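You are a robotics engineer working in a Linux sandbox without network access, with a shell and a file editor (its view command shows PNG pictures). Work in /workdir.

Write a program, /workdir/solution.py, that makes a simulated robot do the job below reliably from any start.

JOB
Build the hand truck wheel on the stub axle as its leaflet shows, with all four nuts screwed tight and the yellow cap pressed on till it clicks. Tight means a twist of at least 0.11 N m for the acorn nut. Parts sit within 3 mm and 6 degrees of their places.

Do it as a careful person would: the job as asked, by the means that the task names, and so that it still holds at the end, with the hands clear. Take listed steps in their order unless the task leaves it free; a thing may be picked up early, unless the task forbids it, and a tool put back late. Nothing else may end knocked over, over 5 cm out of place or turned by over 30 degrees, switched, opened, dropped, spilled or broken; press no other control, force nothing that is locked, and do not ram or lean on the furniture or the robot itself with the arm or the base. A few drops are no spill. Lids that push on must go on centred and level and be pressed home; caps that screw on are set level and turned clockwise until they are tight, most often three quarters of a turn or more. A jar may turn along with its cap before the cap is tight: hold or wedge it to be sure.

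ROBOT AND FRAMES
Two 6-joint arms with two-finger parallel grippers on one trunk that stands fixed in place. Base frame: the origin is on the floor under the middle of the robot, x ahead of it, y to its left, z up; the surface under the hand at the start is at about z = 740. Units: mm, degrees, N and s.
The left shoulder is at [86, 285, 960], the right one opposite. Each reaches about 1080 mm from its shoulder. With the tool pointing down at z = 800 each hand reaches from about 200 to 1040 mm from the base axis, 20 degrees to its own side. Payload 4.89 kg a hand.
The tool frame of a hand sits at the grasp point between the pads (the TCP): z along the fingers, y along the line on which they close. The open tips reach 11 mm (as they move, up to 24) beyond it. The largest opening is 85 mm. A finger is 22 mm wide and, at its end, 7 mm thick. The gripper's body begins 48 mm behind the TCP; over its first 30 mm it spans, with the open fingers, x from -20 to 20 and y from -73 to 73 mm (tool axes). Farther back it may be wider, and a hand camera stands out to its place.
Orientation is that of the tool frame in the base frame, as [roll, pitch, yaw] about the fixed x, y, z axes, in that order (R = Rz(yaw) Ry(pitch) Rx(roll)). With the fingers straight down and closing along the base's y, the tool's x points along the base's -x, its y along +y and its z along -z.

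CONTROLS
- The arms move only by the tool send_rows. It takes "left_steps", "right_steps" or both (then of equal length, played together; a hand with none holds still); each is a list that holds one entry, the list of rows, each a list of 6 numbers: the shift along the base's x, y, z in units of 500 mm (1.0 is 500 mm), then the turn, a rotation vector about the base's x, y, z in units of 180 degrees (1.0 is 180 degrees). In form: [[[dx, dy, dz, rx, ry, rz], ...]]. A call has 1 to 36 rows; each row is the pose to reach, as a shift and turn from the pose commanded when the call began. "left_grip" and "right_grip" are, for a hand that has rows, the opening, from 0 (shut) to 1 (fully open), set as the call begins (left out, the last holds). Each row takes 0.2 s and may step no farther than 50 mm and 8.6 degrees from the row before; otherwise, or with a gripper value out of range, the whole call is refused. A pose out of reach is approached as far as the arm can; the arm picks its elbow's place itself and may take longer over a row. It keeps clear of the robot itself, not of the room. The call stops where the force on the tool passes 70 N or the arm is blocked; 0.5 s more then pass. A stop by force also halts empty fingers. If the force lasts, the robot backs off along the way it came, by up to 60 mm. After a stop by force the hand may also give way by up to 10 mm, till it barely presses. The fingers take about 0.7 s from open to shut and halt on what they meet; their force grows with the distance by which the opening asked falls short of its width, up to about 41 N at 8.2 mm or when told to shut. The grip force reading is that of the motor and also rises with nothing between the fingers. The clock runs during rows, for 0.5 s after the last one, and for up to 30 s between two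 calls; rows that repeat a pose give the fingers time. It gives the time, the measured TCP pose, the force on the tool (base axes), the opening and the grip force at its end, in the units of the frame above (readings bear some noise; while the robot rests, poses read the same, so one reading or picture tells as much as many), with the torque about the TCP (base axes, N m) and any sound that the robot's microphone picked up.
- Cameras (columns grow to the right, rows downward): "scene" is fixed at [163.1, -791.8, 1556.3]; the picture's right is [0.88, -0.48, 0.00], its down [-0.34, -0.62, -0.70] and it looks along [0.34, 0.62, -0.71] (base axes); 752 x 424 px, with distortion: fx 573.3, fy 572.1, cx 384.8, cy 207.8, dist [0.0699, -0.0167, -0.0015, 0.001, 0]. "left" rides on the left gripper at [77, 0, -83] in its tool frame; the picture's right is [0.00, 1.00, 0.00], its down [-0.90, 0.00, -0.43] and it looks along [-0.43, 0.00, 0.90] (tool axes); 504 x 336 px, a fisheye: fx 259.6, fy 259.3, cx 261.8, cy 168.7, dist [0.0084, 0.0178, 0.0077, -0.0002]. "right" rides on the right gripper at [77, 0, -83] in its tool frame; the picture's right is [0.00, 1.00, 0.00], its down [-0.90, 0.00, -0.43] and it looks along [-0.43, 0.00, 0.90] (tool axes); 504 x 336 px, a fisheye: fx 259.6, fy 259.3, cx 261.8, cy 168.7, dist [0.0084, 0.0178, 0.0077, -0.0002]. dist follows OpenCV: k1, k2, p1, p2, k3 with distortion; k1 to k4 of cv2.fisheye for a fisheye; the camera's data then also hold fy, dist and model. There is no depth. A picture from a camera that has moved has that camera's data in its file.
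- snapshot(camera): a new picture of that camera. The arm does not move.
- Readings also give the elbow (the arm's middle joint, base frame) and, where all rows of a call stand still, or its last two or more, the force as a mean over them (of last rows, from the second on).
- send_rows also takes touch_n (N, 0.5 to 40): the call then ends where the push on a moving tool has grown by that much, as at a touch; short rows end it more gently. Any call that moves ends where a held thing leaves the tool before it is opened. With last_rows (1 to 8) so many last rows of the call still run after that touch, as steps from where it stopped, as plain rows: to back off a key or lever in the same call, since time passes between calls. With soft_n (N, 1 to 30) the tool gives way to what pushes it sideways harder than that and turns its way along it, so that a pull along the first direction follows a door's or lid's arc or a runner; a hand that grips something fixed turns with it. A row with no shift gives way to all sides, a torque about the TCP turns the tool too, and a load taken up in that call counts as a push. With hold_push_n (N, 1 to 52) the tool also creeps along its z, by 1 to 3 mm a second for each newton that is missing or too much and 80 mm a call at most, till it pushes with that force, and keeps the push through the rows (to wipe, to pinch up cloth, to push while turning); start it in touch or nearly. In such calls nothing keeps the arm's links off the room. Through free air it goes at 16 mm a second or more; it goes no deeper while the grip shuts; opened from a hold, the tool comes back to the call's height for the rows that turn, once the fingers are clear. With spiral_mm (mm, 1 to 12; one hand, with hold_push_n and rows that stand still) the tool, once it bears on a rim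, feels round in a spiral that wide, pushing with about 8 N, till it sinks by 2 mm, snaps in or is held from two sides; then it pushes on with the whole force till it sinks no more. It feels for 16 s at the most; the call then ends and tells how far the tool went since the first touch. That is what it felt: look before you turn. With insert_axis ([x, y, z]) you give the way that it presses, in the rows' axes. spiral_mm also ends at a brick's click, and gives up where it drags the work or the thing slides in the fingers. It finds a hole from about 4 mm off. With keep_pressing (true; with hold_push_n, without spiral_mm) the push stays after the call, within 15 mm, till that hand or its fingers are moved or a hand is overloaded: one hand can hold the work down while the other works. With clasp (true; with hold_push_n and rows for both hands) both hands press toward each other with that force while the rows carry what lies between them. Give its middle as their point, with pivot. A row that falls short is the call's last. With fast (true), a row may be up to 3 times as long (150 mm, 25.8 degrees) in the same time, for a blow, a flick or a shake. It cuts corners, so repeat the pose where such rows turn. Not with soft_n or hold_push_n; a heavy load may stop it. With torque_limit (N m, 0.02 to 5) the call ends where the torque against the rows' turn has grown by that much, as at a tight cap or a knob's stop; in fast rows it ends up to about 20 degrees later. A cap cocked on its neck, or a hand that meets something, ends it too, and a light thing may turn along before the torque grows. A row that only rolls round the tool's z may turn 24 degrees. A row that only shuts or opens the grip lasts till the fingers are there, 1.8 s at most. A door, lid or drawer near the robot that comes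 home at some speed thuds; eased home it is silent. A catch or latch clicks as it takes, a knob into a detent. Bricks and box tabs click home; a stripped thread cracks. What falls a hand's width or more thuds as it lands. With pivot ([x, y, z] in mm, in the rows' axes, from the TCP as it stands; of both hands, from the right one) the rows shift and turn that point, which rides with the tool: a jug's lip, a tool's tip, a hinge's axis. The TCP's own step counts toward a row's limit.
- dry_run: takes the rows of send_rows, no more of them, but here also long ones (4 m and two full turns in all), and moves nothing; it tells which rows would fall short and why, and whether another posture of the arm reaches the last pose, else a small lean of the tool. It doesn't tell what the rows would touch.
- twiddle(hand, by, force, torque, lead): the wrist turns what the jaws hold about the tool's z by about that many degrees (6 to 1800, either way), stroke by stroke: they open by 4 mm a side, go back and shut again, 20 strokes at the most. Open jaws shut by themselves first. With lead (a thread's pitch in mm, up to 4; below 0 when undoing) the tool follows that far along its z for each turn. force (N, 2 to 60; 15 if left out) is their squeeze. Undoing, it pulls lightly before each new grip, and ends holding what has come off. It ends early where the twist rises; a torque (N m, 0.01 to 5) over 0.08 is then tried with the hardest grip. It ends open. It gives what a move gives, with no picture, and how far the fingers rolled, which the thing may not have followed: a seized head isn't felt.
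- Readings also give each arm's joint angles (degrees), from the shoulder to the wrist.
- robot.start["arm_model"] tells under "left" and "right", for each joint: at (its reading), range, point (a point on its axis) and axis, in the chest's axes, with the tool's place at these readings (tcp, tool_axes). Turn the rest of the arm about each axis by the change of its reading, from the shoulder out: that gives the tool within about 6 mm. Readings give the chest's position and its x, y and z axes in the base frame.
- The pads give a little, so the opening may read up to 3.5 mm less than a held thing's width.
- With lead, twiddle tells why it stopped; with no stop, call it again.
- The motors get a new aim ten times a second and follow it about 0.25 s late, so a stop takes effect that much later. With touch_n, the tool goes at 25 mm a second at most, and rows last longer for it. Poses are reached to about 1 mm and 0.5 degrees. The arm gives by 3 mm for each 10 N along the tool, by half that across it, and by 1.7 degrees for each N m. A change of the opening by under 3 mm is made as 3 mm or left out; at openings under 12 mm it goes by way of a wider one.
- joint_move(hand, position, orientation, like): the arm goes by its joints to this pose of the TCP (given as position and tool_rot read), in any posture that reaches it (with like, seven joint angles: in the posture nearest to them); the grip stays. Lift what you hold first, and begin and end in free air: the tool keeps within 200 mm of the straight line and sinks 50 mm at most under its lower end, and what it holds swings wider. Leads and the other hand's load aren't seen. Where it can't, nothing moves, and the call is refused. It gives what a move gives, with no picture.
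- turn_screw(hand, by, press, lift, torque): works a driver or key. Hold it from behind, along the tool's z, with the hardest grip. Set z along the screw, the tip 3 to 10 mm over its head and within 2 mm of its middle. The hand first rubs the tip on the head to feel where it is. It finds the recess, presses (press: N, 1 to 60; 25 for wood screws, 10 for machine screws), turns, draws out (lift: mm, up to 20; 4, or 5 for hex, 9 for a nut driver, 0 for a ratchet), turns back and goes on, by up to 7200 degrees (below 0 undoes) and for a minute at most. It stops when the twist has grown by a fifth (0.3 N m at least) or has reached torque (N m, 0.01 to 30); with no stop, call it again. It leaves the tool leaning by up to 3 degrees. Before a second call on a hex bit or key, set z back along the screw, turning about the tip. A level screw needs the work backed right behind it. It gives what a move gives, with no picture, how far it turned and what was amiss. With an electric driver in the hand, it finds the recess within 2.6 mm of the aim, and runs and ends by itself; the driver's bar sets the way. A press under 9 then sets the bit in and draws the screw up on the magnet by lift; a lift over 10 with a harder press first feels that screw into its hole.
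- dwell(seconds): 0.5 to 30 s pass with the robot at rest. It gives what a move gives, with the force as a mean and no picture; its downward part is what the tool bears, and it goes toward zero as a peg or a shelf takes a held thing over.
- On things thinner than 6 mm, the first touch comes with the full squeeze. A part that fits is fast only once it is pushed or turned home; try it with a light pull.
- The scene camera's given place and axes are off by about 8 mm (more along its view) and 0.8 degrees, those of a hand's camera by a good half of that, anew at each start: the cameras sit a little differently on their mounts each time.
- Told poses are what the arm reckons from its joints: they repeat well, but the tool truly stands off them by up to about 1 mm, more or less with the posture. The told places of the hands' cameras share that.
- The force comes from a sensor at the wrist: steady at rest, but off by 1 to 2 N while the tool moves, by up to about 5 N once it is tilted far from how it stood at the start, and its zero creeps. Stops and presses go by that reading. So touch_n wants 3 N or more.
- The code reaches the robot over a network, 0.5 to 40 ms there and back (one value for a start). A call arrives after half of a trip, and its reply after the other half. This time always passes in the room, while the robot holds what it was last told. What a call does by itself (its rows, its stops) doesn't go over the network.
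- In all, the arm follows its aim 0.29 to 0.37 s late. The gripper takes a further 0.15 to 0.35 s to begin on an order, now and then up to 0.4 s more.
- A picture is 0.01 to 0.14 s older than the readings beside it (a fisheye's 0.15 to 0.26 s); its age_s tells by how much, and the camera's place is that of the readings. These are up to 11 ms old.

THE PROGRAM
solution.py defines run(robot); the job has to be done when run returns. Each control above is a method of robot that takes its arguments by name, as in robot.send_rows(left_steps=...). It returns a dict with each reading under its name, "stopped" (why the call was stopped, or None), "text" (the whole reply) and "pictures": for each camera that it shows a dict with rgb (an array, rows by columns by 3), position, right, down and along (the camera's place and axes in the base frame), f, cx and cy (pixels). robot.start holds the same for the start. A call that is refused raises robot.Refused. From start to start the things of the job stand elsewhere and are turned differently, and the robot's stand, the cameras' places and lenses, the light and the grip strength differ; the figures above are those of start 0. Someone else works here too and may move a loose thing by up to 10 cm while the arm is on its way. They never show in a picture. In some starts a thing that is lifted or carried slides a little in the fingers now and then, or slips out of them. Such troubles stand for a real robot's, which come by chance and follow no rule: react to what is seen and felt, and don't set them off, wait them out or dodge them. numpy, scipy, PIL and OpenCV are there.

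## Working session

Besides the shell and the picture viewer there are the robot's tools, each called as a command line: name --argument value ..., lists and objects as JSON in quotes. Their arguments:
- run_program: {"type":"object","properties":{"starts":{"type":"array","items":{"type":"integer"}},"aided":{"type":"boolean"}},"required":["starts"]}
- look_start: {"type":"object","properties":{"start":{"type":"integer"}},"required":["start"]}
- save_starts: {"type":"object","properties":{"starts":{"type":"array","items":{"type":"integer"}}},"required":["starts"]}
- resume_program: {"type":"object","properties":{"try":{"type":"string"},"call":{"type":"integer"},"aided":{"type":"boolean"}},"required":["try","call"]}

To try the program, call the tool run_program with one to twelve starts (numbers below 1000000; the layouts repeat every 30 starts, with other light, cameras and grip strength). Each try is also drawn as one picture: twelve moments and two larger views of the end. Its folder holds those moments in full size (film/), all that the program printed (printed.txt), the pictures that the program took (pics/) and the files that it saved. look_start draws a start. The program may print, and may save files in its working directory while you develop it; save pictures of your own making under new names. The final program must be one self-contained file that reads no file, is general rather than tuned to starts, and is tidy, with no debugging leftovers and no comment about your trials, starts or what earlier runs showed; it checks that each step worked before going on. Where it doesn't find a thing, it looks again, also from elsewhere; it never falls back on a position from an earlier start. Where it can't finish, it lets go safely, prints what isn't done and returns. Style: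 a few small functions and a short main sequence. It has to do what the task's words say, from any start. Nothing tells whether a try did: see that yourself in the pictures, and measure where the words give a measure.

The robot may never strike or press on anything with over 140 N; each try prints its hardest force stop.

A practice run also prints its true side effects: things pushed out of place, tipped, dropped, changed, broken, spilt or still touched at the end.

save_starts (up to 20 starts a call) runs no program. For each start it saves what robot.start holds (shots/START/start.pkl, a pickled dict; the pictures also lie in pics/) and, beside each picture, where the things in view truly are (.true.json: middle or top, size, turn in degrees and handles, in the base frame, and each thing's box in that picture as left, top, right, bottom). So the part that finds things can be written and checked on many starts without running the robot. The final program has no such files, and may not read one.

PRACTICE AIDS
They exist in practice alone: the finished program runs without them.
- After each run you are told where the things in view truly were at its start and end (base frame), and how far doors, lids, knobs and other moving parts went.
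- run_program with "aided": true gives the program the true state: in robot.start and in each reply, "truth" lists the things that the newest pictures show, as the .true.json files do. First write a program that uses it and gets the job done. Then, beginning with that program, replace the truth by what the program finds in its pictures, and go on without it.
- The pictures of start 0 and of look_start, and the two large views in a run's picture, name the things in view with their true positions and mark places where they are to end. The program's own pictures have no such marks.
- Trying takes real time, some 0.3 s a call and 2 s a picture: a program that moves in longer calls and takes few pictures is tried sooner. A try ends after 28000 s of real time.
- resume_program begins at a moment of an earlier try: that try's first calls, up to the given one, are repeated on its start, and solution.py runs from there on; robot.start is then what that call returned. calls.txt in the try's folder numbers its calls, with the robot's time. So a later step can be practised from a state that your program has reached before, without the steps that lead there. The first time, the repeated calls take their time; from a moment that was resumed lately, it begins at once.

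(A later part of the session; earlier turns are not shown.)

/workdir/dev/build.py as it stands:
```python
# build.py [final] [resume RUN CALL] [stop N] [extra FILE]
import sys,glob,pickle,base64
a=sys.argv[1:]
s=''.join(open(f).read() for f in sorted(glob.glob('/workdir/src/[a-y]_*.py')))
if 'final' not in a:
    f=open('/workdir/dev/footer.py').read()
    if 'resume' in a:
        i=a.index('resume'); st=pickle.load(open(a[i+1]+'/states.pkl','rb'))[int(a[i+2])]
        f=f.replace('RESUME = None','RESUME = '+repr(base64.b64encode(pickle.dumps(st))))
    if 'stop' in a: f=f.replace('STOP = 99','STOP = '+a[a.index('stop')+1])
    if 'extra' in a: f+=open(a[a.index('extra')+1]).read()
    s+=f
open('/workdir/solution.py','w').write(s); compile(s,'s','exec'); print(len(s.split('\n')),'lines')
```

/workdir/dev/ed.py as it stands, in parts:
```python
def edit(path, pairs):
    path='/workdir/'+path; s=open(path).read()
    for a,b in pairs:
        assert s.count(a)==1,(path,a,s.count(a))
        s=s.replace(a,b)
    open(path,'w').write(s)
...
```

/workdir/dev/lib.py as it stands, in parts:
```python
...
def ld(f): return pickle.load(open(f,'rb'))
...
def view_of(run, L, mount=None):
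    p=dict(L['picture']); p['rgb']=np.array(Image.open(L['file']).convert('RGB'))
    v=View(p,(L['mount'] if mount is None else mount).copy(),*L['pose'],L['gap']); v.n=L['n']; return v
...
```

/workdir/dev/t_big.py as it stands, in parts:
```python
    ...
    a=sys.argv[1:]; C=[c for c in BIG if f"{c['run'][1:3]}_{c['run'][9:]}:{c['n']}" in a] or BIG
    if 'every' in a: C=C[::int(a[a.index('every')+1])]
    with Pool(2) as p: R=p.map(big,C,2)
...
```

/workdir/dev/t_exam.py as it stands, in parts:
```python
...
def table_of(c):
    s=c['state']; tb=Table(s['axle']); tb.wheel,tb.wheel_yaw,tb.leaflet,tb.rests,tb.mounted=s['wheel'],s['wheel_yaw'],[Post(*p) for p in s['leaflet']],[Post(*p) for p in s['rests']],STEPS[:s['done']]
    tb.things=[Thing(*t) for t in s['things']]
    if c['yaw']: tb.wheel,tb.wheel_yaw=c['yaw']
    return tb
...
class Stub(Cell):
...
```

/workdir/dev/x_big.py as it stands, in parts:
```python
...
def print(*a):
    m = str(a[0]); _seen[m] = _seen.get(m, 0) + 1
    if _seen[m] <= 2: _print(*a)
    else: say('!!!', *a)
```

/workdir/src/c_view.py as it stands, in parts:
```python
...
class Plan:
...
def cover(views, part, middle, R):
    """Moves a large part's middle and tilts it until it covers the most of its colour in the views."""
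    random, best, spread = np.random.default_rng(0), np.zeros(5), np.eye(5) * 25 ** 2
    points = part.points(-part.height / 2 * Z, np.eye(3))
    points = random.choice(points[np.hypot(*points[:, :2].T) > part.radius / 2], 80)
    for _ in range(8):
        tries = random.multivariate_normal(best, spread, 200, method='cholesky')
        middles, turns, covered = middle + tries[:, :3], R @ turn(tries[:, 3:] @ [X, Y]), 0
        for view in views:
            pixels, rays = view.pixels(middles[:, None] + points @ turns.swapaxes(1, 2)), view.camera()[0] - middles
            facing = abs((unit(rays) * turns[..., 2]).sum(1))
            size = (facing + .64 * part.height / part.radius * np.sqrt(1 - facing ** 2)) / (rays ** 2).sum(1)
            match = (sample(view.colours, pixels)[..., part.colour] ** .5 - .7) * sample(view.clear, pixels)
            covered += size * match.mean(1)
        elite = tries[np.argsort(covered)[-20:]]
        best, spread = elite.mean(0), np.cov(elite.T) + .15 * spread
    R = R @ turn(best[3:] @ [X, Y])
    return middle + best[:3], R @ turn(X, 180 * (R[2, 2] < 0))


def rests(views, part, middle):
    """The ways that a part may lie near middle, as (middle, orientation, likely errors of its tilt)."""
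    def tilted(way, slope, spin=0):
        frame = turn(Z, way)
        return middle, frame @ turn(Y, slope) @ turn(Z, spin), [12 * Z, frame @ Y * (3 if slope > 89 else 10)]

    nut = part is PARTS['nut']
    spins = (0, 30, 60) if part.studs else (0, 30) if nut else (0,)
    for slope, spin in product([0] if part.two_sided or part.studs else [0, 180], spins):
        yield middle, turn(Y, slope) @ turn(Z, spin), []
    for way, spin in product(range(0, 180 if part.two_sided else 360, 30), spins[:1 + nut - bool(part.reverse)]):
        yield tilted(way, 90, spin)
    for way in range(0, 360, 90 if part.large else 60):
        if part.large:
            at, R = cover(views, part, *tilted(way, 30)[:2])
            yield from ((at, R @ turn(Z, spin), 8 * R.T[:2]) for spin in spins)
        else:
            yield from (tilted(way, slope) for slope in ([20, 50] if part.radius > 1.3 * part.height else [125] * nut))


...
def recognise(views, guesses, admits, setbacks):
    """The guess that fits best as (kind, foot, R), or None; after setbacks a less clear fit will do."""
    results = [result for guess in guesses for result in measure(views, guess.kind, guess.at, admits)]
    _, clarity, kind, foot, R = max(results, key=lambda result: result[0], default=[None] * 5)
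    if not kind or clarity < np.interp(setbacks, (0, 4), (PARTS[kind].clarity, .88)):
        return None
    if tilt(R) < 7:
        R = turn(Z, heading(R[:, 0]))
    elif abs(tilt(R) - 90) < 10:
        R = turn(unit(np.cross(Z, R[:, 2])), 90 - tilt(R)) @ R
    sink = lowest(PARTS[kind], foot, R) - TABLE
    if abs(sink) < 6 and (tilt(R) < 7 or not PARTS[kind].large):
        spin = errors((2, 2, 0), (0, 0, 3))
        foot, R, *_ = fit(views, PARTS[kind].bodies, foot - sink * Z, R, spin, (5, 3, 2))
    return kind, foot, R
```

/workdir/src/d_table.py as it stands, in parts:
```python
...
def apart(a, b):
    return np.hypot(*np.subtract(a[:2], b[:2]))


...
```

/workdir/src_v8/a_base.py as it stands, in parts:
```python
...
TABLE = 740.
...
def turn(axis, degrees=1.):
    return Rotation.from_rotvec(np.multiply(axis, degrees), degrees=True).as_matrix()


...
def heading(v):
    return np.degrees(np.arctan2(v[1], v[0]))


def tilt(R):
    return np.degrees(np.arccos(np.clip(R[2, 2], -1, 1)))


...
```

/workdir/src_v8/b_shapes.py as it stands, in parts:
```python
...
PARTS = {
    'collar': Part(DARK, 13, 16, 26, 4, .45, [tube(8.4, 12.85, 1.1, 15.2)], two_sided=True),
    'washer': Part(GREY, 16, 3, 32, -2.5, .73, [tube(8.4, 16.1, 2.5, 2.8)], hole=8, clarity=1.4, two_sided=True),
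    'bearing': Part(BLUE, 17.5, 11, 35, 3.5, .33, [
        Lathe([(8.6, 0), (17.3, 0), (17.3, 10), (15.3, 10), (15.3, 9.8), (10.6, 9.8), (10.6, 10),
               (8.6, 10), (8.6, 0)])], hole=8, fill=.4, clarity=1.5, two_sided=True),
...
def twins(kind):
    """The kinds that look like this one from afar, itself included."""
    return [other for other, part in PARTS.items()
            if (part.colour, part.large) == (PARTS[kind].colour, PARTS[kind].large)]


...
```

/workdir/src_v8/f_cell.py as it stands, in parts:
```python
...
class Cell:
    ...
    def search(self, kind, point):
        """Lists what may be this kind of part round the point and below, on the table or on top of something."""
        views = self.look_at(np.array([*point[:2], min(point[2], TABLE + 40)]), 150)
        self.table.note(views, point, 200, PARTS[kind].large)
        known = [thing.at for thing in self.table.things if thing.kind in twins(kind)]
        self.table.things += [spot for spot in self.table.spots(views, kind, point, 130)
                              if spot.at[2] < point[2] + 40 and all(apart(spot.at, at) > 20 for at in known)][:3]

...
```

```bash
cd /workdir; cat > /tmp/e6.py <<'EOF'
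import sys; sys.path.insert(0,'dev')
from ed import *
edit('src/c_view.py',[('''    for way in range(0, 360, 90 if part.large else 60):
        if part.large:
            at, R = cover(views, part, *tilted(way, 30)[:2])
            yield from ((at, R @ turn(Z, spin), 8 * R.T[:2]) for spin in spins)
        else:
            yield from (tilted(way, slope) for slope in ([20, 50] if part.radius > 1.3 * part.height else [125] * nut))
''','''    for way in range(0, 360, 60):
        if flat and part.large:
            at, R = cover(views, part, *tilted(way, 30)[:2])
            yield from ((at, R @ turn(Z, spin), 8 * R.T[:2]) for spin in spins)
        else:
            yield from (tilted(way, slope) for slope in ([20, 50] if flat else [125] * nut))
'''),("    nut = part is PARTS['nut']\n","    nut, flat = part is PARTS['nut'], part.radius > 1.3 * part.height\n"),
("Moves a large part's middle and tilts it until it covers the most of its colour in the views.","Shifts and tilts a large, flat part until it covers the most of its colour in the views.")])
EOF
python3 /tmp/e6.py; time python3 dev/t_big2.py 2; cat > /tmp/l1.py <<'EOF'
import sys; sys.path.insert(0,'/workdir/dev')
from t_exam import *
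BIG=ld('/workdir/out/bigset.pkl')
def one(c):
    cv2.setNumThreads(1)
    tb=table_of(c); t=c['true']; ctr=np.array(t['centre'],float); vs=[view_of(c['run'],L) for L in c['two']]; cell=Stub(tb,vs); cell.setbacks=1
    tb.things=[x for x in tb.things if x.kind!=c['kind']]
    at,tool=c['two'][0]['pose']
    point=at+tool[:,2]*((at[2]-ctr[2])/-tool[2,2]); point[2]=TABLE+110
    cell.search(c['kind'],point)
    near=sorted((x for x in tb.things if x.kind in twins(c['kind'])),key=lambda x:apart(x.at,ctr))
    return f"{c['run'][1:3]}_{c['run'][9:]}:{c['n']} {c['kind']} t{t['tilt']} aim{apart(point,ctr):.0f} | "+' | '.join('%s s%.2f d%.0f dz%.0f'%(x.kind,x.strength,apart(x.at,ctr),x.at[2]-ctr[2]) for x in near[:3])
C=[c for c in BIG if 3<c['true']['tilt']<170][::2]
with Pool(2) as p: print('\n'.join(p.map(one,C)))
EOF
python3 /tmp/l1.py
```

```text
0 20_49:375 tire t5 seen1.0 |  1.1s
0 20_49:395 tire t5 seen1.0 |  1.5s
0 22_63:378 hub t4 seen1.0 |  2.8s
0 26_75:1075 rim t13 seen1.0 | upt m60 c1.86 d8 t12 | upt m59 c1.85 d8 t12 | upt m58 c1.83 d8 t12 7.1s
0 34_81:700 tire t34 seen1.0 | tir m29 c1.24 d11 t34 | tir m29 c1.23 d11 t34 | tir m29 c1.23 d1 t35 2.1s
0 42_69:206 hub t5 seen1.0 |  2.8s
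0 42_70:334 rim t6 seen1.0 | rim m24 c0.96 d9 t0 | rim m22 c0.94 d10 t0 | upt m22 c1.06 d11 t0 9.8s
0 42_74:161 hub t6 seen1.0 |  4.2s
0 42_75:165 hub t4 seen1.0 |  2.3s
61 70
20_49:234 tire t4 aim0 | tire s0.74 d7 dz-22
20_49:252 tire t4 aim2 | tire s0.84 d4 dz-1
20_49:375 tire t5 aim9 | tire s0.74 d12 dz-22
20_49:395 tire t5 aim12 | tire s0.73 d13 dz-22
22_63:378 hub t4 aim5 | hub s0.83 d5 dz-19 | rim s0.95 d464 dz-19
22_64:290 rim t6 aim51 | rim s0.57 d20 dz-29 | rim s0.23 d22 dz31 | hub s0.52 d57 dz-78
22_64:327 rim t6 aim21 | rim s0.31 d13 dz25 | rim s0.36 d25 dz-59 | hub s0.35 d45 dz-78
22_65:274 tire t11 aim52 | tire s0.69 d15 dz-30
22_66:601 tire t21 aim4 | tire s0.38 d22 dz-66
22_66:630 tire t21 aim1 | tire s0.95 d4 dz3 | tire s0.29 d59 dz-66
26_75:632 rim t13 aim2 | rim s0.66 d3 dz-27
26_75:1075 rim t13 aim0 | rim s0.43 d1 dz-27
34_63:505 rim t6 aim28 | rim s0.58 d15 dz-27 | hub s0.32 d70 dz-76 | rim s0.54 d76 dz-27
34_63:575 rim t6 aim12 | hub s0.41 d29 dz-76 | rim s0.39 d69 dz-27
34_63:869 rim t6 aim14 | rim s0.65 d13 dz-27 | hub s0.40 d64 dz-76 | rim s0.61 d74 dz-27
34_63:1358 rim t75 aim32 | rim s0.40 d22 dz-47 | rim s0.29 d38 dz32 | rim s0.45 d106 dz2
34_63:1395 rim t75 aim54 | hub s0.55 d18 dz-47 | hub s0.25 d140 dz-47
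34_63:1461 rim t75 aim57 | rim s0.20 d17 dz44 | hub s0.61 d18 dz-47 | rim s0.20 d95 dz8
34_63:1686 rim t48 aim9 | hub s0.61 d19 dz-34 | rim s0.53 d36 dz3 | rim s0.44 d136 dz33
34_63:1749 rim t48 aim12 | hub s0.51 d16 dz-34 | rim s0.34 d18 dz51 | rim s0.37 d135 dz33
34_63:1803 rim t48 aim38 | hub s0.71 d17 dz-34 | rim s0.40 d128 dz15
34_69:221 tire t25 aim4 | tire s0.41 d12 dz-48
34_81:539 tire t41 aim31 | tire s0.50 d14 dz-65
34_81:572 tire t41 aim62 | tire s0.59 d21 dz16 | tire s0.30 d30 dz-65
34_81:598 tire t41 aim11 | tire s0.45 d15 dz-65
34_81:656 tire t34 aim17 | tire s0.52 d8 dz-59 | tire s0.86 d17 dz-8
34_81:667 tire t34 aim33 | tire s0.45 d8 dz-59
34_81:700 tire t34 aim21 | tire s0.38 d6 dz-59 | tire s0.74 d22 dz4
34_81:726 tire t35 aim20 | tire s0.67 d9 dz-60
34_81:736 tire t35 aim30 | tire s0.71 d16 dz9 | tire s0.38 d42 dz-60
34_84:362 tire t34 aim19 | tire s0.63 d12 dz-59
34_84:394 tire t34 aim49 | tire s0.54 d16 dz-8 | tire s0.39 d30 dz-59
34_84:424 tire t34 aim36 | tire s0.35 d16 dz-59
34_84:539 tire t34 aim36 | tire s0.74 d15 dz-20 | tire s0.48 d16 dz-59
34_84:552 tire t34 aim47 | tire s0.41 d4 dz-59
34_84:609 tire t34 aim57 | tire s0.76 d17 dz22 | tire s0.47 d39 dz-59
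34_84:648 tire t36 aim71 | tire s0.37 d16 dz-60
34_84:707 tire t36 aim42 | tire s0.67 d11 dz-21 | tire s0.43 d30 dz-60
34_84:773 tire t36 aim65 | tire s0.74 d13 dz27 | tire s0.39 d68 dz-60
34_84:1220 tire t34 aim41 | tire s0.57 d12 dz-59 | tire s0.77 d14 dz-20
34_84:1233 tire t34 aim49 | tire s0.37 d5 dz-59
34_84:1300 tire t34 aim7 | tire s0.74 d16 dz10 | tire s0.41 d19 dz-59
34_84:1396 tire t35 aim9 | tire s0.79 d13 dz9 | tire s0.33 d21 dz-60
42_67:290 rim t6 aim25 | rim s0.29 d16 dz31 | rim s0.54 d22 dz-29 | hub s0.57 d56 dz-78
42_67:342 rim t6 aim43 | rim s0.27 d8 dz19 | hub s0.43 d44 dz-78 | rim s0.73 d62 dz-29
42_67:353 rim t6 aim27 | rim s0.30 d18 dz31 | rim s0.52 d29 dz-41 | hub s0.55 d55 dz-78
42_69:206 hub t5 aim2 | hub s0.92 d8 dz-20 | rim s0.95 d367 dz-20
42_70:294 tire t22 aim8 | tire s0.94 d11 dz-14 | tire s0.44 d23 dz-65
42_70:334 rim t6 aim43 | rim s0.30 d8 dz25 | rim s0.36 d60 dz-29
42_71:231 tire t25 aim17 | tire s0.58 d8 dz-48
42_71:268 tire t25 aim43 | tire s0.45 d4 dz-48
42_72:287 tire t34 aim16 | tire s0.33 d12 dz-58 | tire s0.70 d20 dz-7
42_72:298 tire t34 aim8 | tire s0.52 d15 dz-58
42_72:352 tire t34 aim15 | tire s0.52 d14 dz-58
42_73:285 rim t48 aim35 | hub s0.83 d17 dz-33 | rim s0.56 d32 dz4 | rim s0.54 d129 dz16
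42_73:296 rim t48 aim18 | hub s0.80 d14 dz-33 | rim s0.20 d18 dz46 | rim s0.46 d130 dz16
42_73:398 rim t48 aim45 | hub s0.76 d18 dz-33 | rim s0.56 d34 dz4 | rim s0.52 d128 dz16
42_74:161 hub t6 aim9 | hub s0.92 d6 dz-22 | rim s0.92 d363 dz-22
42_74:239 tire t34 aim13 | tire s0.40 d18 dz-59
42_74:276 tire t34 aim15 | tire s0.39 d11 dz-59
42_74:332 rim t6 aim0 | rim s0.21 d18 dz31 | rim s0.53 d23 dz-29 | hub s0.42 d44 dz-78
42_74:349 rim t6 aim8 | rim s0.55 d23 dz-29 | rim s0.84 d60 dz-29 | hub s0.55 d62 dz-78
42_75:165 hub t4 aim3 | hub s0.66 d5 dz-20 | rim s0.94 d326 dz-20
42_75:243 tire t10 aim10 | tire s0.72 d14 dz-28
42_75:315 rim t12 aim63 | rim s0.67 d36 dz-37
42_76:282 rim t12 aim4 | rim s0.63 d34 dz-37
42_76:329 rim t12 aim35 | rim s0.87 d34 dz-37
42_77:234 tire t25 aim14 | tire s0.51 d6 dz-48
42_77:306 rim t12 aim58 | rim s0.77 d35 dz-37
42_78:215 tire t36 aim23 | tire s0.38 d4 dz-60
real	2m35.081s
user	5m5.026s
sys	0m0.547s
```

```bash
cd /workdir; sed -i 's/np.zeros(5), np.eye(5) \* 25 \*\* 2/np.zeros(5), np.diag([25, 25, 40, 25, 25]) ** 2/' src/c_view.py; sed -i "s/    if 'every' in a: C=C/    if 'tilted' in a: C=[c for c in C if 3<c['true']['tilt']<170]\n    if 'every' in a: C=C/" dev/t_big.py; time timeout 570 python3 dev/t_big.py tilted every 3
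```

```text
miss 20_49:370 tire 19,16,33 t5 | 19,10,11 -> None
miss 20_49:395 tire 20,15,33 t5 | 33,18,11 -> None
pose 22_64:280 rim -19,-58,89 t6 | 1,-2,60 -> rim -19,-57,89 t0
pose 22_64:327 rim -19,-58,89 t6 | -12,-82,30 -> rim -19,-57,90 t0
miss 26_75:816 rim -2,1,87 t13 | 2,0,60 -> None
pose 34_63:505 rim 0,-73,87 t6 | 13,-81,60 -> rim 1,-73,88 t0
pose 34_63:709 rim 0,-73,87 t6 | -2,-100,11 -> rim 0,-73,88 t0
miss 34_63:1424 rim -84,62,58 t75 | -63,63,48 -> None
pose 42_67:295 rim 8,-61,89 t6 | -1,-5,54 -> rim 8,-60,90 t0
pose 42_67:353 rim 8,-61,89 t6 | 36,-109,11 -> rim 7,-60,89 t0
miss 42_70:334 rim -28,-56,89 t6 | -2,-3,60 -> None
pose 42_74:161 hub -12,-86,33 t6 | -15,-81,11 -> hub -13,-83,33 t0
pose 42_74:332 rim 15,-61,89 t6 | 34,-74,60 -> rim 14,-59,89 t0
pose 42_75:160 hub -78,-74,31 t4 | -74,-73,11 -> hub -76,-72,26 t0
[('miss', 5), ('ok', 33), ('pose', 9)] cpu 13.23
real	5m19.949s
user	10m27.164s
sys	0m0.455s
```

```bash
cd /workdir; cat > /tmp/e7.py <<'EOF'
import sys; sys.path.insert(0,'dev')
from ed import *
edit('src/c_view.py',[('''    if tilt(R) < 7:
        R = turn(Z, heading(R[:, 0]))
''','''    large = PARTS[kind].large
    if level := tilt(R) < (3 if large else 7):
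        R = turn(Z, heading(R[:, 0]))
'''),("    if abs(sink) < 6 and (tilt(R) < 7 or not PARTS[kind].large):","    if abs(sink) < 6 and (level or not large):")])
EOF
python3 /tmp/e7.py; cat dev/x_big.py; (time timeout 560 python3 dev/t_exam.py easy every 7) 2>&1 | tail -12
```

```text
# dev only: lets go of a large part near the wheel
_rng, _move, _dropped, _cell = None, Arm.move, {}, []
_init = Cell.__init__
def init(cell, robot): _init(cell, robot); _cell.append(cell)
Cell.__init__ = init
CHANCE = dict(hub=.5, tire=1, rim=.6)
def move(arm, poses, **o):
    global _rng
    if _rng is None: _rng = np.random.default_rng(int(abs(arm.robot.start['pictures']['scene']['rgb'].sum())) + Spy.n)
    tb = _cell[0].table
    who = [f.name for f in traceback.extract_stack()]
    if not (arm.hold and who[-2] == 'travel' and 'aim' in who and len(poses) > 4 and arm.hold.kind in CHANCE and arm.hold.kind not in _dropped):
        return _move(arm, poses, **o)
    kind = arm.hold.kind; _dropped[kind] = 1
    near = [i for i, (p, R) in enumerate(poses[:-1]) if i > 1 and 15 < apart(p + R @ arm.hold.foot, tb.axle) < PARTS[kind].radius + 55]
    if not near or _rng.random() > CHANCE[kind]: return _move(arm, poses, **o)
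    k = int(_rng.choice(near)) + 1
    _move(arm, poses[:k], **o)
    hold, arm.hold = arm.hold, None
    arm.play([(arm.at, arm.tool)], grip=85)
    lost = Thing(kind, arm.at + arm.tool @ hold.foot)
    arm.robot.robot.dwell(seconds=1); Spy.n += 1
    r = arm.robot.robot.snapshot(camera='scene'); Spy.n += 1; Spy.looks.append(dict(n=Spy.n, who=['scene'], side='scene'))
    ts = [(np.round(t['centre'] - tb.axle).tolist(), t['tilt']) for t in r.get('truth') or [] if KIND.get(t['name'].split()[-1]) == kind]
    say('DROP', kind, lost.at - tb.axle, ts)
    raise Dropped(f'DROP {kind} r{apart(lost.at, tb.axle):.0f} -> {ts}', lost)
Arm.move = move
_print, _seen = print, {}
def print(*a):
    m = str(a[0]); _seen[m] = _seen.get(m, 0) + 1
    if _seen[m] <= 2: _print(*a)
    else: say('!!!', *a)
easy kind 22_60:287 hub@344,-82,766 -> upturned hub 345,-83,766 t0 | hub 344,-83,766 t180 r222
easy miss 26_76:961 washer@650,-250,748 -> None | washer 640,-250,741 t180 r125
[(('easy', 'kind'), 1), (('easy', 'miss'), 1), (('easy', 'ok'), 197)] cpu 2.60

real	4m24.611s
user	8m39.179s
sys	0m0.931s
```

```bash
cd /workdir; cat dev/lg.sh; grep -n "slipped\|!!!" runs/042_start69/log.txt | head; bash dev/lg.sh 042_start69 130 330 170 | head -70
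```

```text
#!/bin/bash
# lg.sh RUN FROM_T TO_T
awk -v a=$2 -v b=$3 '{ if (match($0,/^  [0-9]+ t[0-9]+/)) { split($0,f," "); t=substr(f[2],2)+0 } if (t>=a && t<=b) print }' runs/$1/log.txt | sed 's/stopped in row/row/; s/(right hand): //; s/the force on the tool changed by as much as/TOUCH/; s/the torque grew by the amount asked.*/TORQUE/; s/np.float64//g; s/array//g' | grep -v SPIRAL | cut -c1-${4:-190}
79:!!! the bearing slipped out of the fingers
151:!!! DROP hub r103 -> [([24.0, -108.0, 31.0], 5)]
208:!!! no bearing found
228:!!! no bearing found
258:!!! the fingers missed the bearing
282:!!! the fingers missed the bearing
295:!!! the fingers missed the bearing
331:!!! there is no way to grip the bearing
338:!!! there is no way to grip the bearing
347:!!! there is no way to grip the bearing
  106 t133 r travel 12 {'fast': True, 'grip': 85} p[ 858.2 -444.2  829.1] F[ 0.3 -0.3  0.3] Tz-0.02 gap85.1 q[-11, 51, 63, 114, 90, -11]   
  108 t134 r look_at.spin 4  p[ 858.3 -444.1  829.3] F[-0.1 -0.2  0.6] Tz-0.02 gap85.1 q[-11, 51, 63, 114, 90, -101]   
 MEASURE #109 merit 73.9 clarity 1.98 bearing c[ 859.58 -445.65  745.56] tilt 0.0 yaw 3.7 dir -180 | err [-0.42 -0.65  0.56] true tilt 0 yaw -12.0
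 FIT recognise #109 moved [0.02 0.01 0.  ] turned [ 0.    0.   -0.11] len 1526 sharp 1.99 bearing c[ 859.6  -445.63  745.5 ] tilt 0.0 yaw 3.6 dir -180 | err [-0.4  -0.63 
TAKE bearing [ 859.6  -445.63  745.5 ] aside=False
  111 t138 r travel 5 {'fast': True, 'grip': 54} p[ 860.1 -445.7  791.9] F[ 0.8 -0.4  0.3] Tz0.02 gap54.1 q[-12, 53, 64, 117, 90, -105]   
  112 t140 r close_on.lower 7 {'touch_n': 6} p[ 859.9 -445.8  766.9] F[ 0.2 -0.1  0.3] Tz0.0 gap54.1 q[-12, 55, 65, 120, 90, -105]   
  113 t141 r close_on.grip 1 {'grip': 0} p[ 860.  -445.8  766.9] F[0.4 0.1 0.4] Tz0.0 gap33.6 q[-12, 55, 65, 120, 90, -105]   
  115 t145 r travel 18  p[ 720.4 -113.1  879.5] F[ 0.  -0.7  0.2] Tz-0.02 gap0.0 q[14, 38, 78, 116, 90, -76] row 16 the held thing left the tool; the commanded thud 
!!! the bearing slipped out of the fingers
  116 t147 r recover.grip 1 {'grip': 45} p[ 720.5 -113.2  879.4] F[-0.1 -0.9  0.2] Tz-0.02 gap44.8 q[14, 38, 78, 116, 90, -76]   
  118 t149 r travel 5 {'fast': True, 'grip': 85} p[ 715.2 -100.   867.9] F[-0.1 -0.3  0.5] Tz0.0 gap84.8 q[16, 39, 78, 117, 90, -74]   
 FIT height_over_seat #119 moved [ 0.28 -0.68 -5.98] turned [ 0.9 -0.   0. ] len 723 sharp 1.08 bearing c[ 715.21 -100.86  772.52] tilt 0.9 yaw 0.0 dir 90 | err [-25.79  
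  121 t151 r travel 1  p[ 715.4 -100.1  898.8] F[-0.2 -0.2 -0.8] Tz0.0 gap84.8 q[16, 37, 76, 114, 90, -74]   
  122 t152 r travel 6 {'fast': True, 'grip': 85} p[ 720.6 -113.4  930.1] F[-0.6  0.3 -0.1] Tz-0.01 gap84.8 q[14, 36, 74, 110, 90, -76]   
  124 t154 r look_at.spin 4  p[ 720.5 -113.3  930.2] F[-0.2 -0.2  0.1] Tz-0.01 gap84.8 q[14, 36, 74, 110, 90, 14]   
EXAMINE bearing [747.45 -48.24 751.5 ] 0.32 for bearing
  127 t158 r travel 9 {'fast': True, 'grip': 85} p[747.  -48.2 829. ] F[ 0.  -0.3  0.2] Tz0.0 gap84.8 q[19, 48, 67, 116, 90, -71]   
  129 t159 r look_at.spin 4  p[746.9 -48.4 829. ] F[ 0.1 -0.5  0.6] Tz-0.02 gap84.8 q[19, 48, 68, 116, 90, 19]   
EXAMINE bearing [681.45 -48.24 757.5 ] 0.31 for bearing
  132 t162 r travel 1  p[747.1 -48.5 863.7] F[-0.1  0.1 -1. ] Tz-0.02 gap84.8 q[19, 46, 66, 112, 90, 19]   
  133 t164 r travel 9 {'fast': True, 'grip': 85} p[681.8 -47.9 835.4] F[0.6 0.2 0.4] Tz-0.03 gap84.8 q[20, 41, 80, 121, 90, 110]   
  135 t166 r look_at.spin 4  p[681.8 -47.8 835.4] F[ 0.3 -0.4  0. ] Tz-0.03 gap84.8 q[20, 41, 81, 122, 90, 20]   
EXAMINE bearing [ 681.45 -152.24  757.5 ] 0.21 for bearing
  138 t168 r travel 1  p[681.5 -47.9 863.6] F[-0.2 -0.1 -0.5] Tz-0.01 gap84.8 q[20, 39, 80, 119, 90, 20]   
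  139 t170 r travel 7 {'fast': True, 'grip': 85} p[ 681.6 -152.8  835.9] F[ 0.2  0.  -0.3] Tz0.0 gap84.8 q[12, 35, 90, 125, 90, 12]   
  141 t172 r look_at.spin 4  p[ 681.6 -152.9  835.7] F[ 0.  -0.2  0.2] Tz0.01 gap84.8 q[12, 35, 90, 125, 90, -78]   
EXAMINE bearing [ 470.93 -326.09  751.  ] 0.39 for bearing
  144 t176 r travel 10 {'fast': True, 'grip': 85} p[ 470.7 -325.9  828.8] F[-0.3 -0.1  0. ] Tz0.0 gap84.8 q[-6, 8, 134, 142, 90, -96]   
  146 t177 r look_at.spin 4  p[ 471.1 -325.8  828.8] F[-0.1 -0.1  0.3] Tz-0.02 gap84.8 q[-6, 8, 134, 142, 90, -6]   
 MEASURE #147 merit 79.3 clarity 2.05 bearing c[ 469.3  -326.77  746.23] tilt 0.0 yaw -0.6 dir -180 | err [-0.7   0.23  1.23] true tilt 0 yaw 116.0
 FIT recognise #147 moved [0.11 0.16 0.  ] turned [ 0.    0.   -0.04] len 1538 sharp 2.04 bearing c[ 469.41 -326.61  745.5 ] tilt 0.0 yaw -0.6 dir -180 | err [-0.59  0.39
TAKE bearing [ 469.41 -326.61  745.5 ] aside=False
  149 t181 r travel 6 {'fast': True, 'grip': 54} p[ 469.7 -326.4  791.3] F[-0.1 -0.2  0. ] Tz0.01 gap54.1 q[-6, 14, 136, 150, 90, -35]   
  150 t184 r close_on.lower 7 {'touch_n': 6} p[ 469.8 -326.2  766.4] F[ 0.  -0.4  0.5] Tz0.01 gap54.1 q[-6, 18, 137, 155, 90, -35]   
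  151 t185 r close_on.grip 1 {'grip': 0} p[ 469.8 -326.1  766.4] F[ 0.  -0.2  0.2] Tz0.01 gap34.4 q[-6, 18, 137, 155, 90, -35]   
  153 t189 r travel 17  p[ 715.  -100.2  879.3] F[-0.3 -0.7 -0.6] Tz-0.03 gap34.4 q[15, 38, 78, 116, 90, 15]   
 FIT aim #154 moved [ 0.53 -0.32  0.91] turned [ 0.19 -0.2  -0.  ] len 0 sharp 0 bearing c[ 715.48 -100.43  859.11] tilt 0.5 yaw 0.3 dir 79 | err [ 0.48 -0.43  1.11] true
  155 t190 r aim 1  p[714.  -99.9 878.9] F[-0.1 -0.4 -0.4] Tz0.01 gap34.4 q[16, 39, 77, 115, 90, 16]   
  156 t195 r sink.lower 22 {'touch_n': 7} p[715.  -99.9 799.2] F[-1.  -0.7  4.7] Tz-0.01 gap34.4 q[16, 44, 81, 124, 90, 16]   
  157 t197 r mount.grip 1 {'grip': 44} p[ 714.9 -100.   799.3] F[ 0.  -0.3  0.5] Tz-0.01 gap44.5 q[16, 44, 80, 124, 90, 16]   
  159 t198 r travel 1  p[ 714.2 -100.1  832.1] F[-0.4 -0.4 -0.1] Tz-0.04 gap44.5 q[16, 42, 80, 121, 90, 16]   
  160 t200 r travel 6 {'fast': True, 'grip': 85} p[715.1 -99.9 868.5] F[ 0.   0.1 -0.6] Tz-0.04 gap85.1 q[16, 39, 78, 118, 90, 16]   
 FIT height_over_seat #161 moved [-0.08 -0.3   0.49] turned [ 0.31 -0.49 -0.  ] len 745 sharp 1.55 bearing c[ 714.8  -100.42  778.99] tilt 0.6 yaw -0.0 dir 33 | err [-0.2
==== make_room () call 161 t200 rim[ 591. -544.]0.95 hub[ 743. -304.]0.91 tire[763. 204.]0.89 cap[1015. -390.]0.93 nut[887. 344.]0.91 nut[841. 386.]0.88 collar[1073. -634
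EXAMINE nut [671.45  31.76 751.  ] 0.94 for nut
  163 t203 r travel 8 {'fast': True, 'grip': 85} p[671.4  32.4 819.7] F[ 0.1 -0.4  0.3] Tz0.0 gap85.1 q[26, 46, 73, 120, 90, 26]   
  165 t205 r look_at.spin 4  p[671.6  32.2 819.9] F[ 0.1 -1.   0.2] Tz0.0 gap85.1 q[26, 46, 73, 120, 90, -64]   
 MEASURE #166 merit 2.9 clarity 0.55 washer c[670.15  23.72 751.83] tilt 92.6 yaw -93.6 dir -91 | err [-44.85 123.72 -19.17] true tilt 0 yaw -66.0
 MEASURE #166 merit 17.7 clarity 1.32 nut c[670.2   31.26 749.06] tilt 91.6 yaw -79.0 dir 10 | err [1.2  0.26 2.06] true tilt 90 yaw -77.0
 FIT recognise #166 moved [-0.12  0.28  0.  ] turned [-0.    0.    0.56] len 444 sharp 1.30 nut c[670.1   31.43 747.5 ] tilt 90.0 yaw -79.6 dir 10 | err [1.1  0.43 0.5 ] 
TAKE nut [670.1   31.43 747.5 ] aside=True
  168 t209 r travel 9 {'fast': True, 'grip': 32} p[659.4  29.4 793.4] F[0.  0.8 0.1] Tz-0.01 gap31.7 q[29, 44, 95, 162, 98, 17]   
  169 t211 r close_on.lower 8 {'touch_n': 6} p[659.3  29.3 766. ] F[0.1 0.8 0.2] Tz0.0 gap31.7 q[29, 47, 95, 165, 98, 17]   
  170 t212 r close_on.grip 1 {'grip': 0} p[659.2  29.5 766.6] F[0.2 1.2 2.1] Tz0.0 gap13.1 q[29, 47, 95, 165, 98, 17]   
  172 t218 r travel 21  p[549.2 -24.8 830.7] F[-2.1 -2.   0.1] Tz-0.37 gap12.8 q[20, 64, 44, 44, 72, 8]   
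  173 t221 r put_down.lower 14 {'touch_n': 7} p[549.2 -25.1 772.1] F[-2.  -1.4  0.1] Tz-0.27 gap12.8 q[20, 68, 45, 49, 72, 8]   
  174 t223 r let_go.lower 5 {'touch_n': 4} p[549.2 -24.9 762.1] F[-2.6 -1.7  3.3] Tz-0.33 gap12.8 q[20, 69, 45, 50, 72, 8]   
  175 t224 r let_go.grip 1 {'grip': 27} p[549.1 -25.1 760. ] F[-1.7 -2.1  0.3] Tz-0.39 gap27.2 q[20, 69, 45, 50, 72, 8]   
EXAMINE nut [ 735.45 -176.24  751.  ] 0.30 for nut
  177 t226 r travel 2  p[549.1 -24.9 836.2] F[-2.1 -1.6 -0.7] Tz-0.31 gap27.2 q[20, 64, 44, 44, 72, 9]   
  178 t229 r travel 10 {'fast': True, 'grip': 85} p[ 735.5 -177.   819. ] F[ 0.1 -0.1  0.6] Tz-0.01 gap84.8 q[9, 41, 83, 124, 90, -36]   
  180 t231 r look_at.spin 4  p[ 735.4 -177.   818.9] F[0.  0.1 0.7] Tz0.0 gap84.8 q[9, 41, 83, 124, 90, 54]   
 MEASURE #181 merit 11.9 clarity 0.96 washer c[ 742.01 -169.16  755.59] tilt 0.0 yaw 0.1 dir -180 | err [ 27.01 -69.16 -15.41] true tilt 0 yaw -66.0
 MEASURE #181 merit 11.1 clarity 0.90 nut c[ 732.7  -171.26  753.21] tilt 180.0 yaw 179.0 dir 180 | err [ 202.7  -146.26    1.21] true tilt 0 yaw -91.0
==== mount (Step(kind='hub', seat=33, entry=44, ledge=0.0, drive=0.0, stud=None),) call 181 t231 nut[530. -25.]1.00 rim[ 591. -544.]0.95 hub[ 743. -304.]0.91 tire[763. 20
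EXAMINE hub [ 742.93 -304.09  751.  ] 0.91 for hub
  183 t233 r travel 1  p[ 735.1 -177.1  832.3] F[ 0.2 -0.4 -0.6] Tz-0.04 gap84.8 q[9, 40, 82, 122, 90, 54]   
  184 t235 r travel 8 {'fast': True, 'grip': 85} p[ 742.6 -303.8  869.5] F[ 0.1  0.  -0.5] Tz-0.03 gap84.8 q[-2, 35, 86, 120, 90, -2]   
  186 t237 r look_at.spin 4  p[ 742.6 -303.7  869.5] F[-0.3  0.2 -0.2] Tz-0.01 gap84.8 q[-2, 35, 86, 120, 90, 89]   
```

```bash
cd /workdir; python3 dev/build.py stop 8 extra dev/x_big.py; awk 'length>120' src/*.py
```

```text
1682 lines
```

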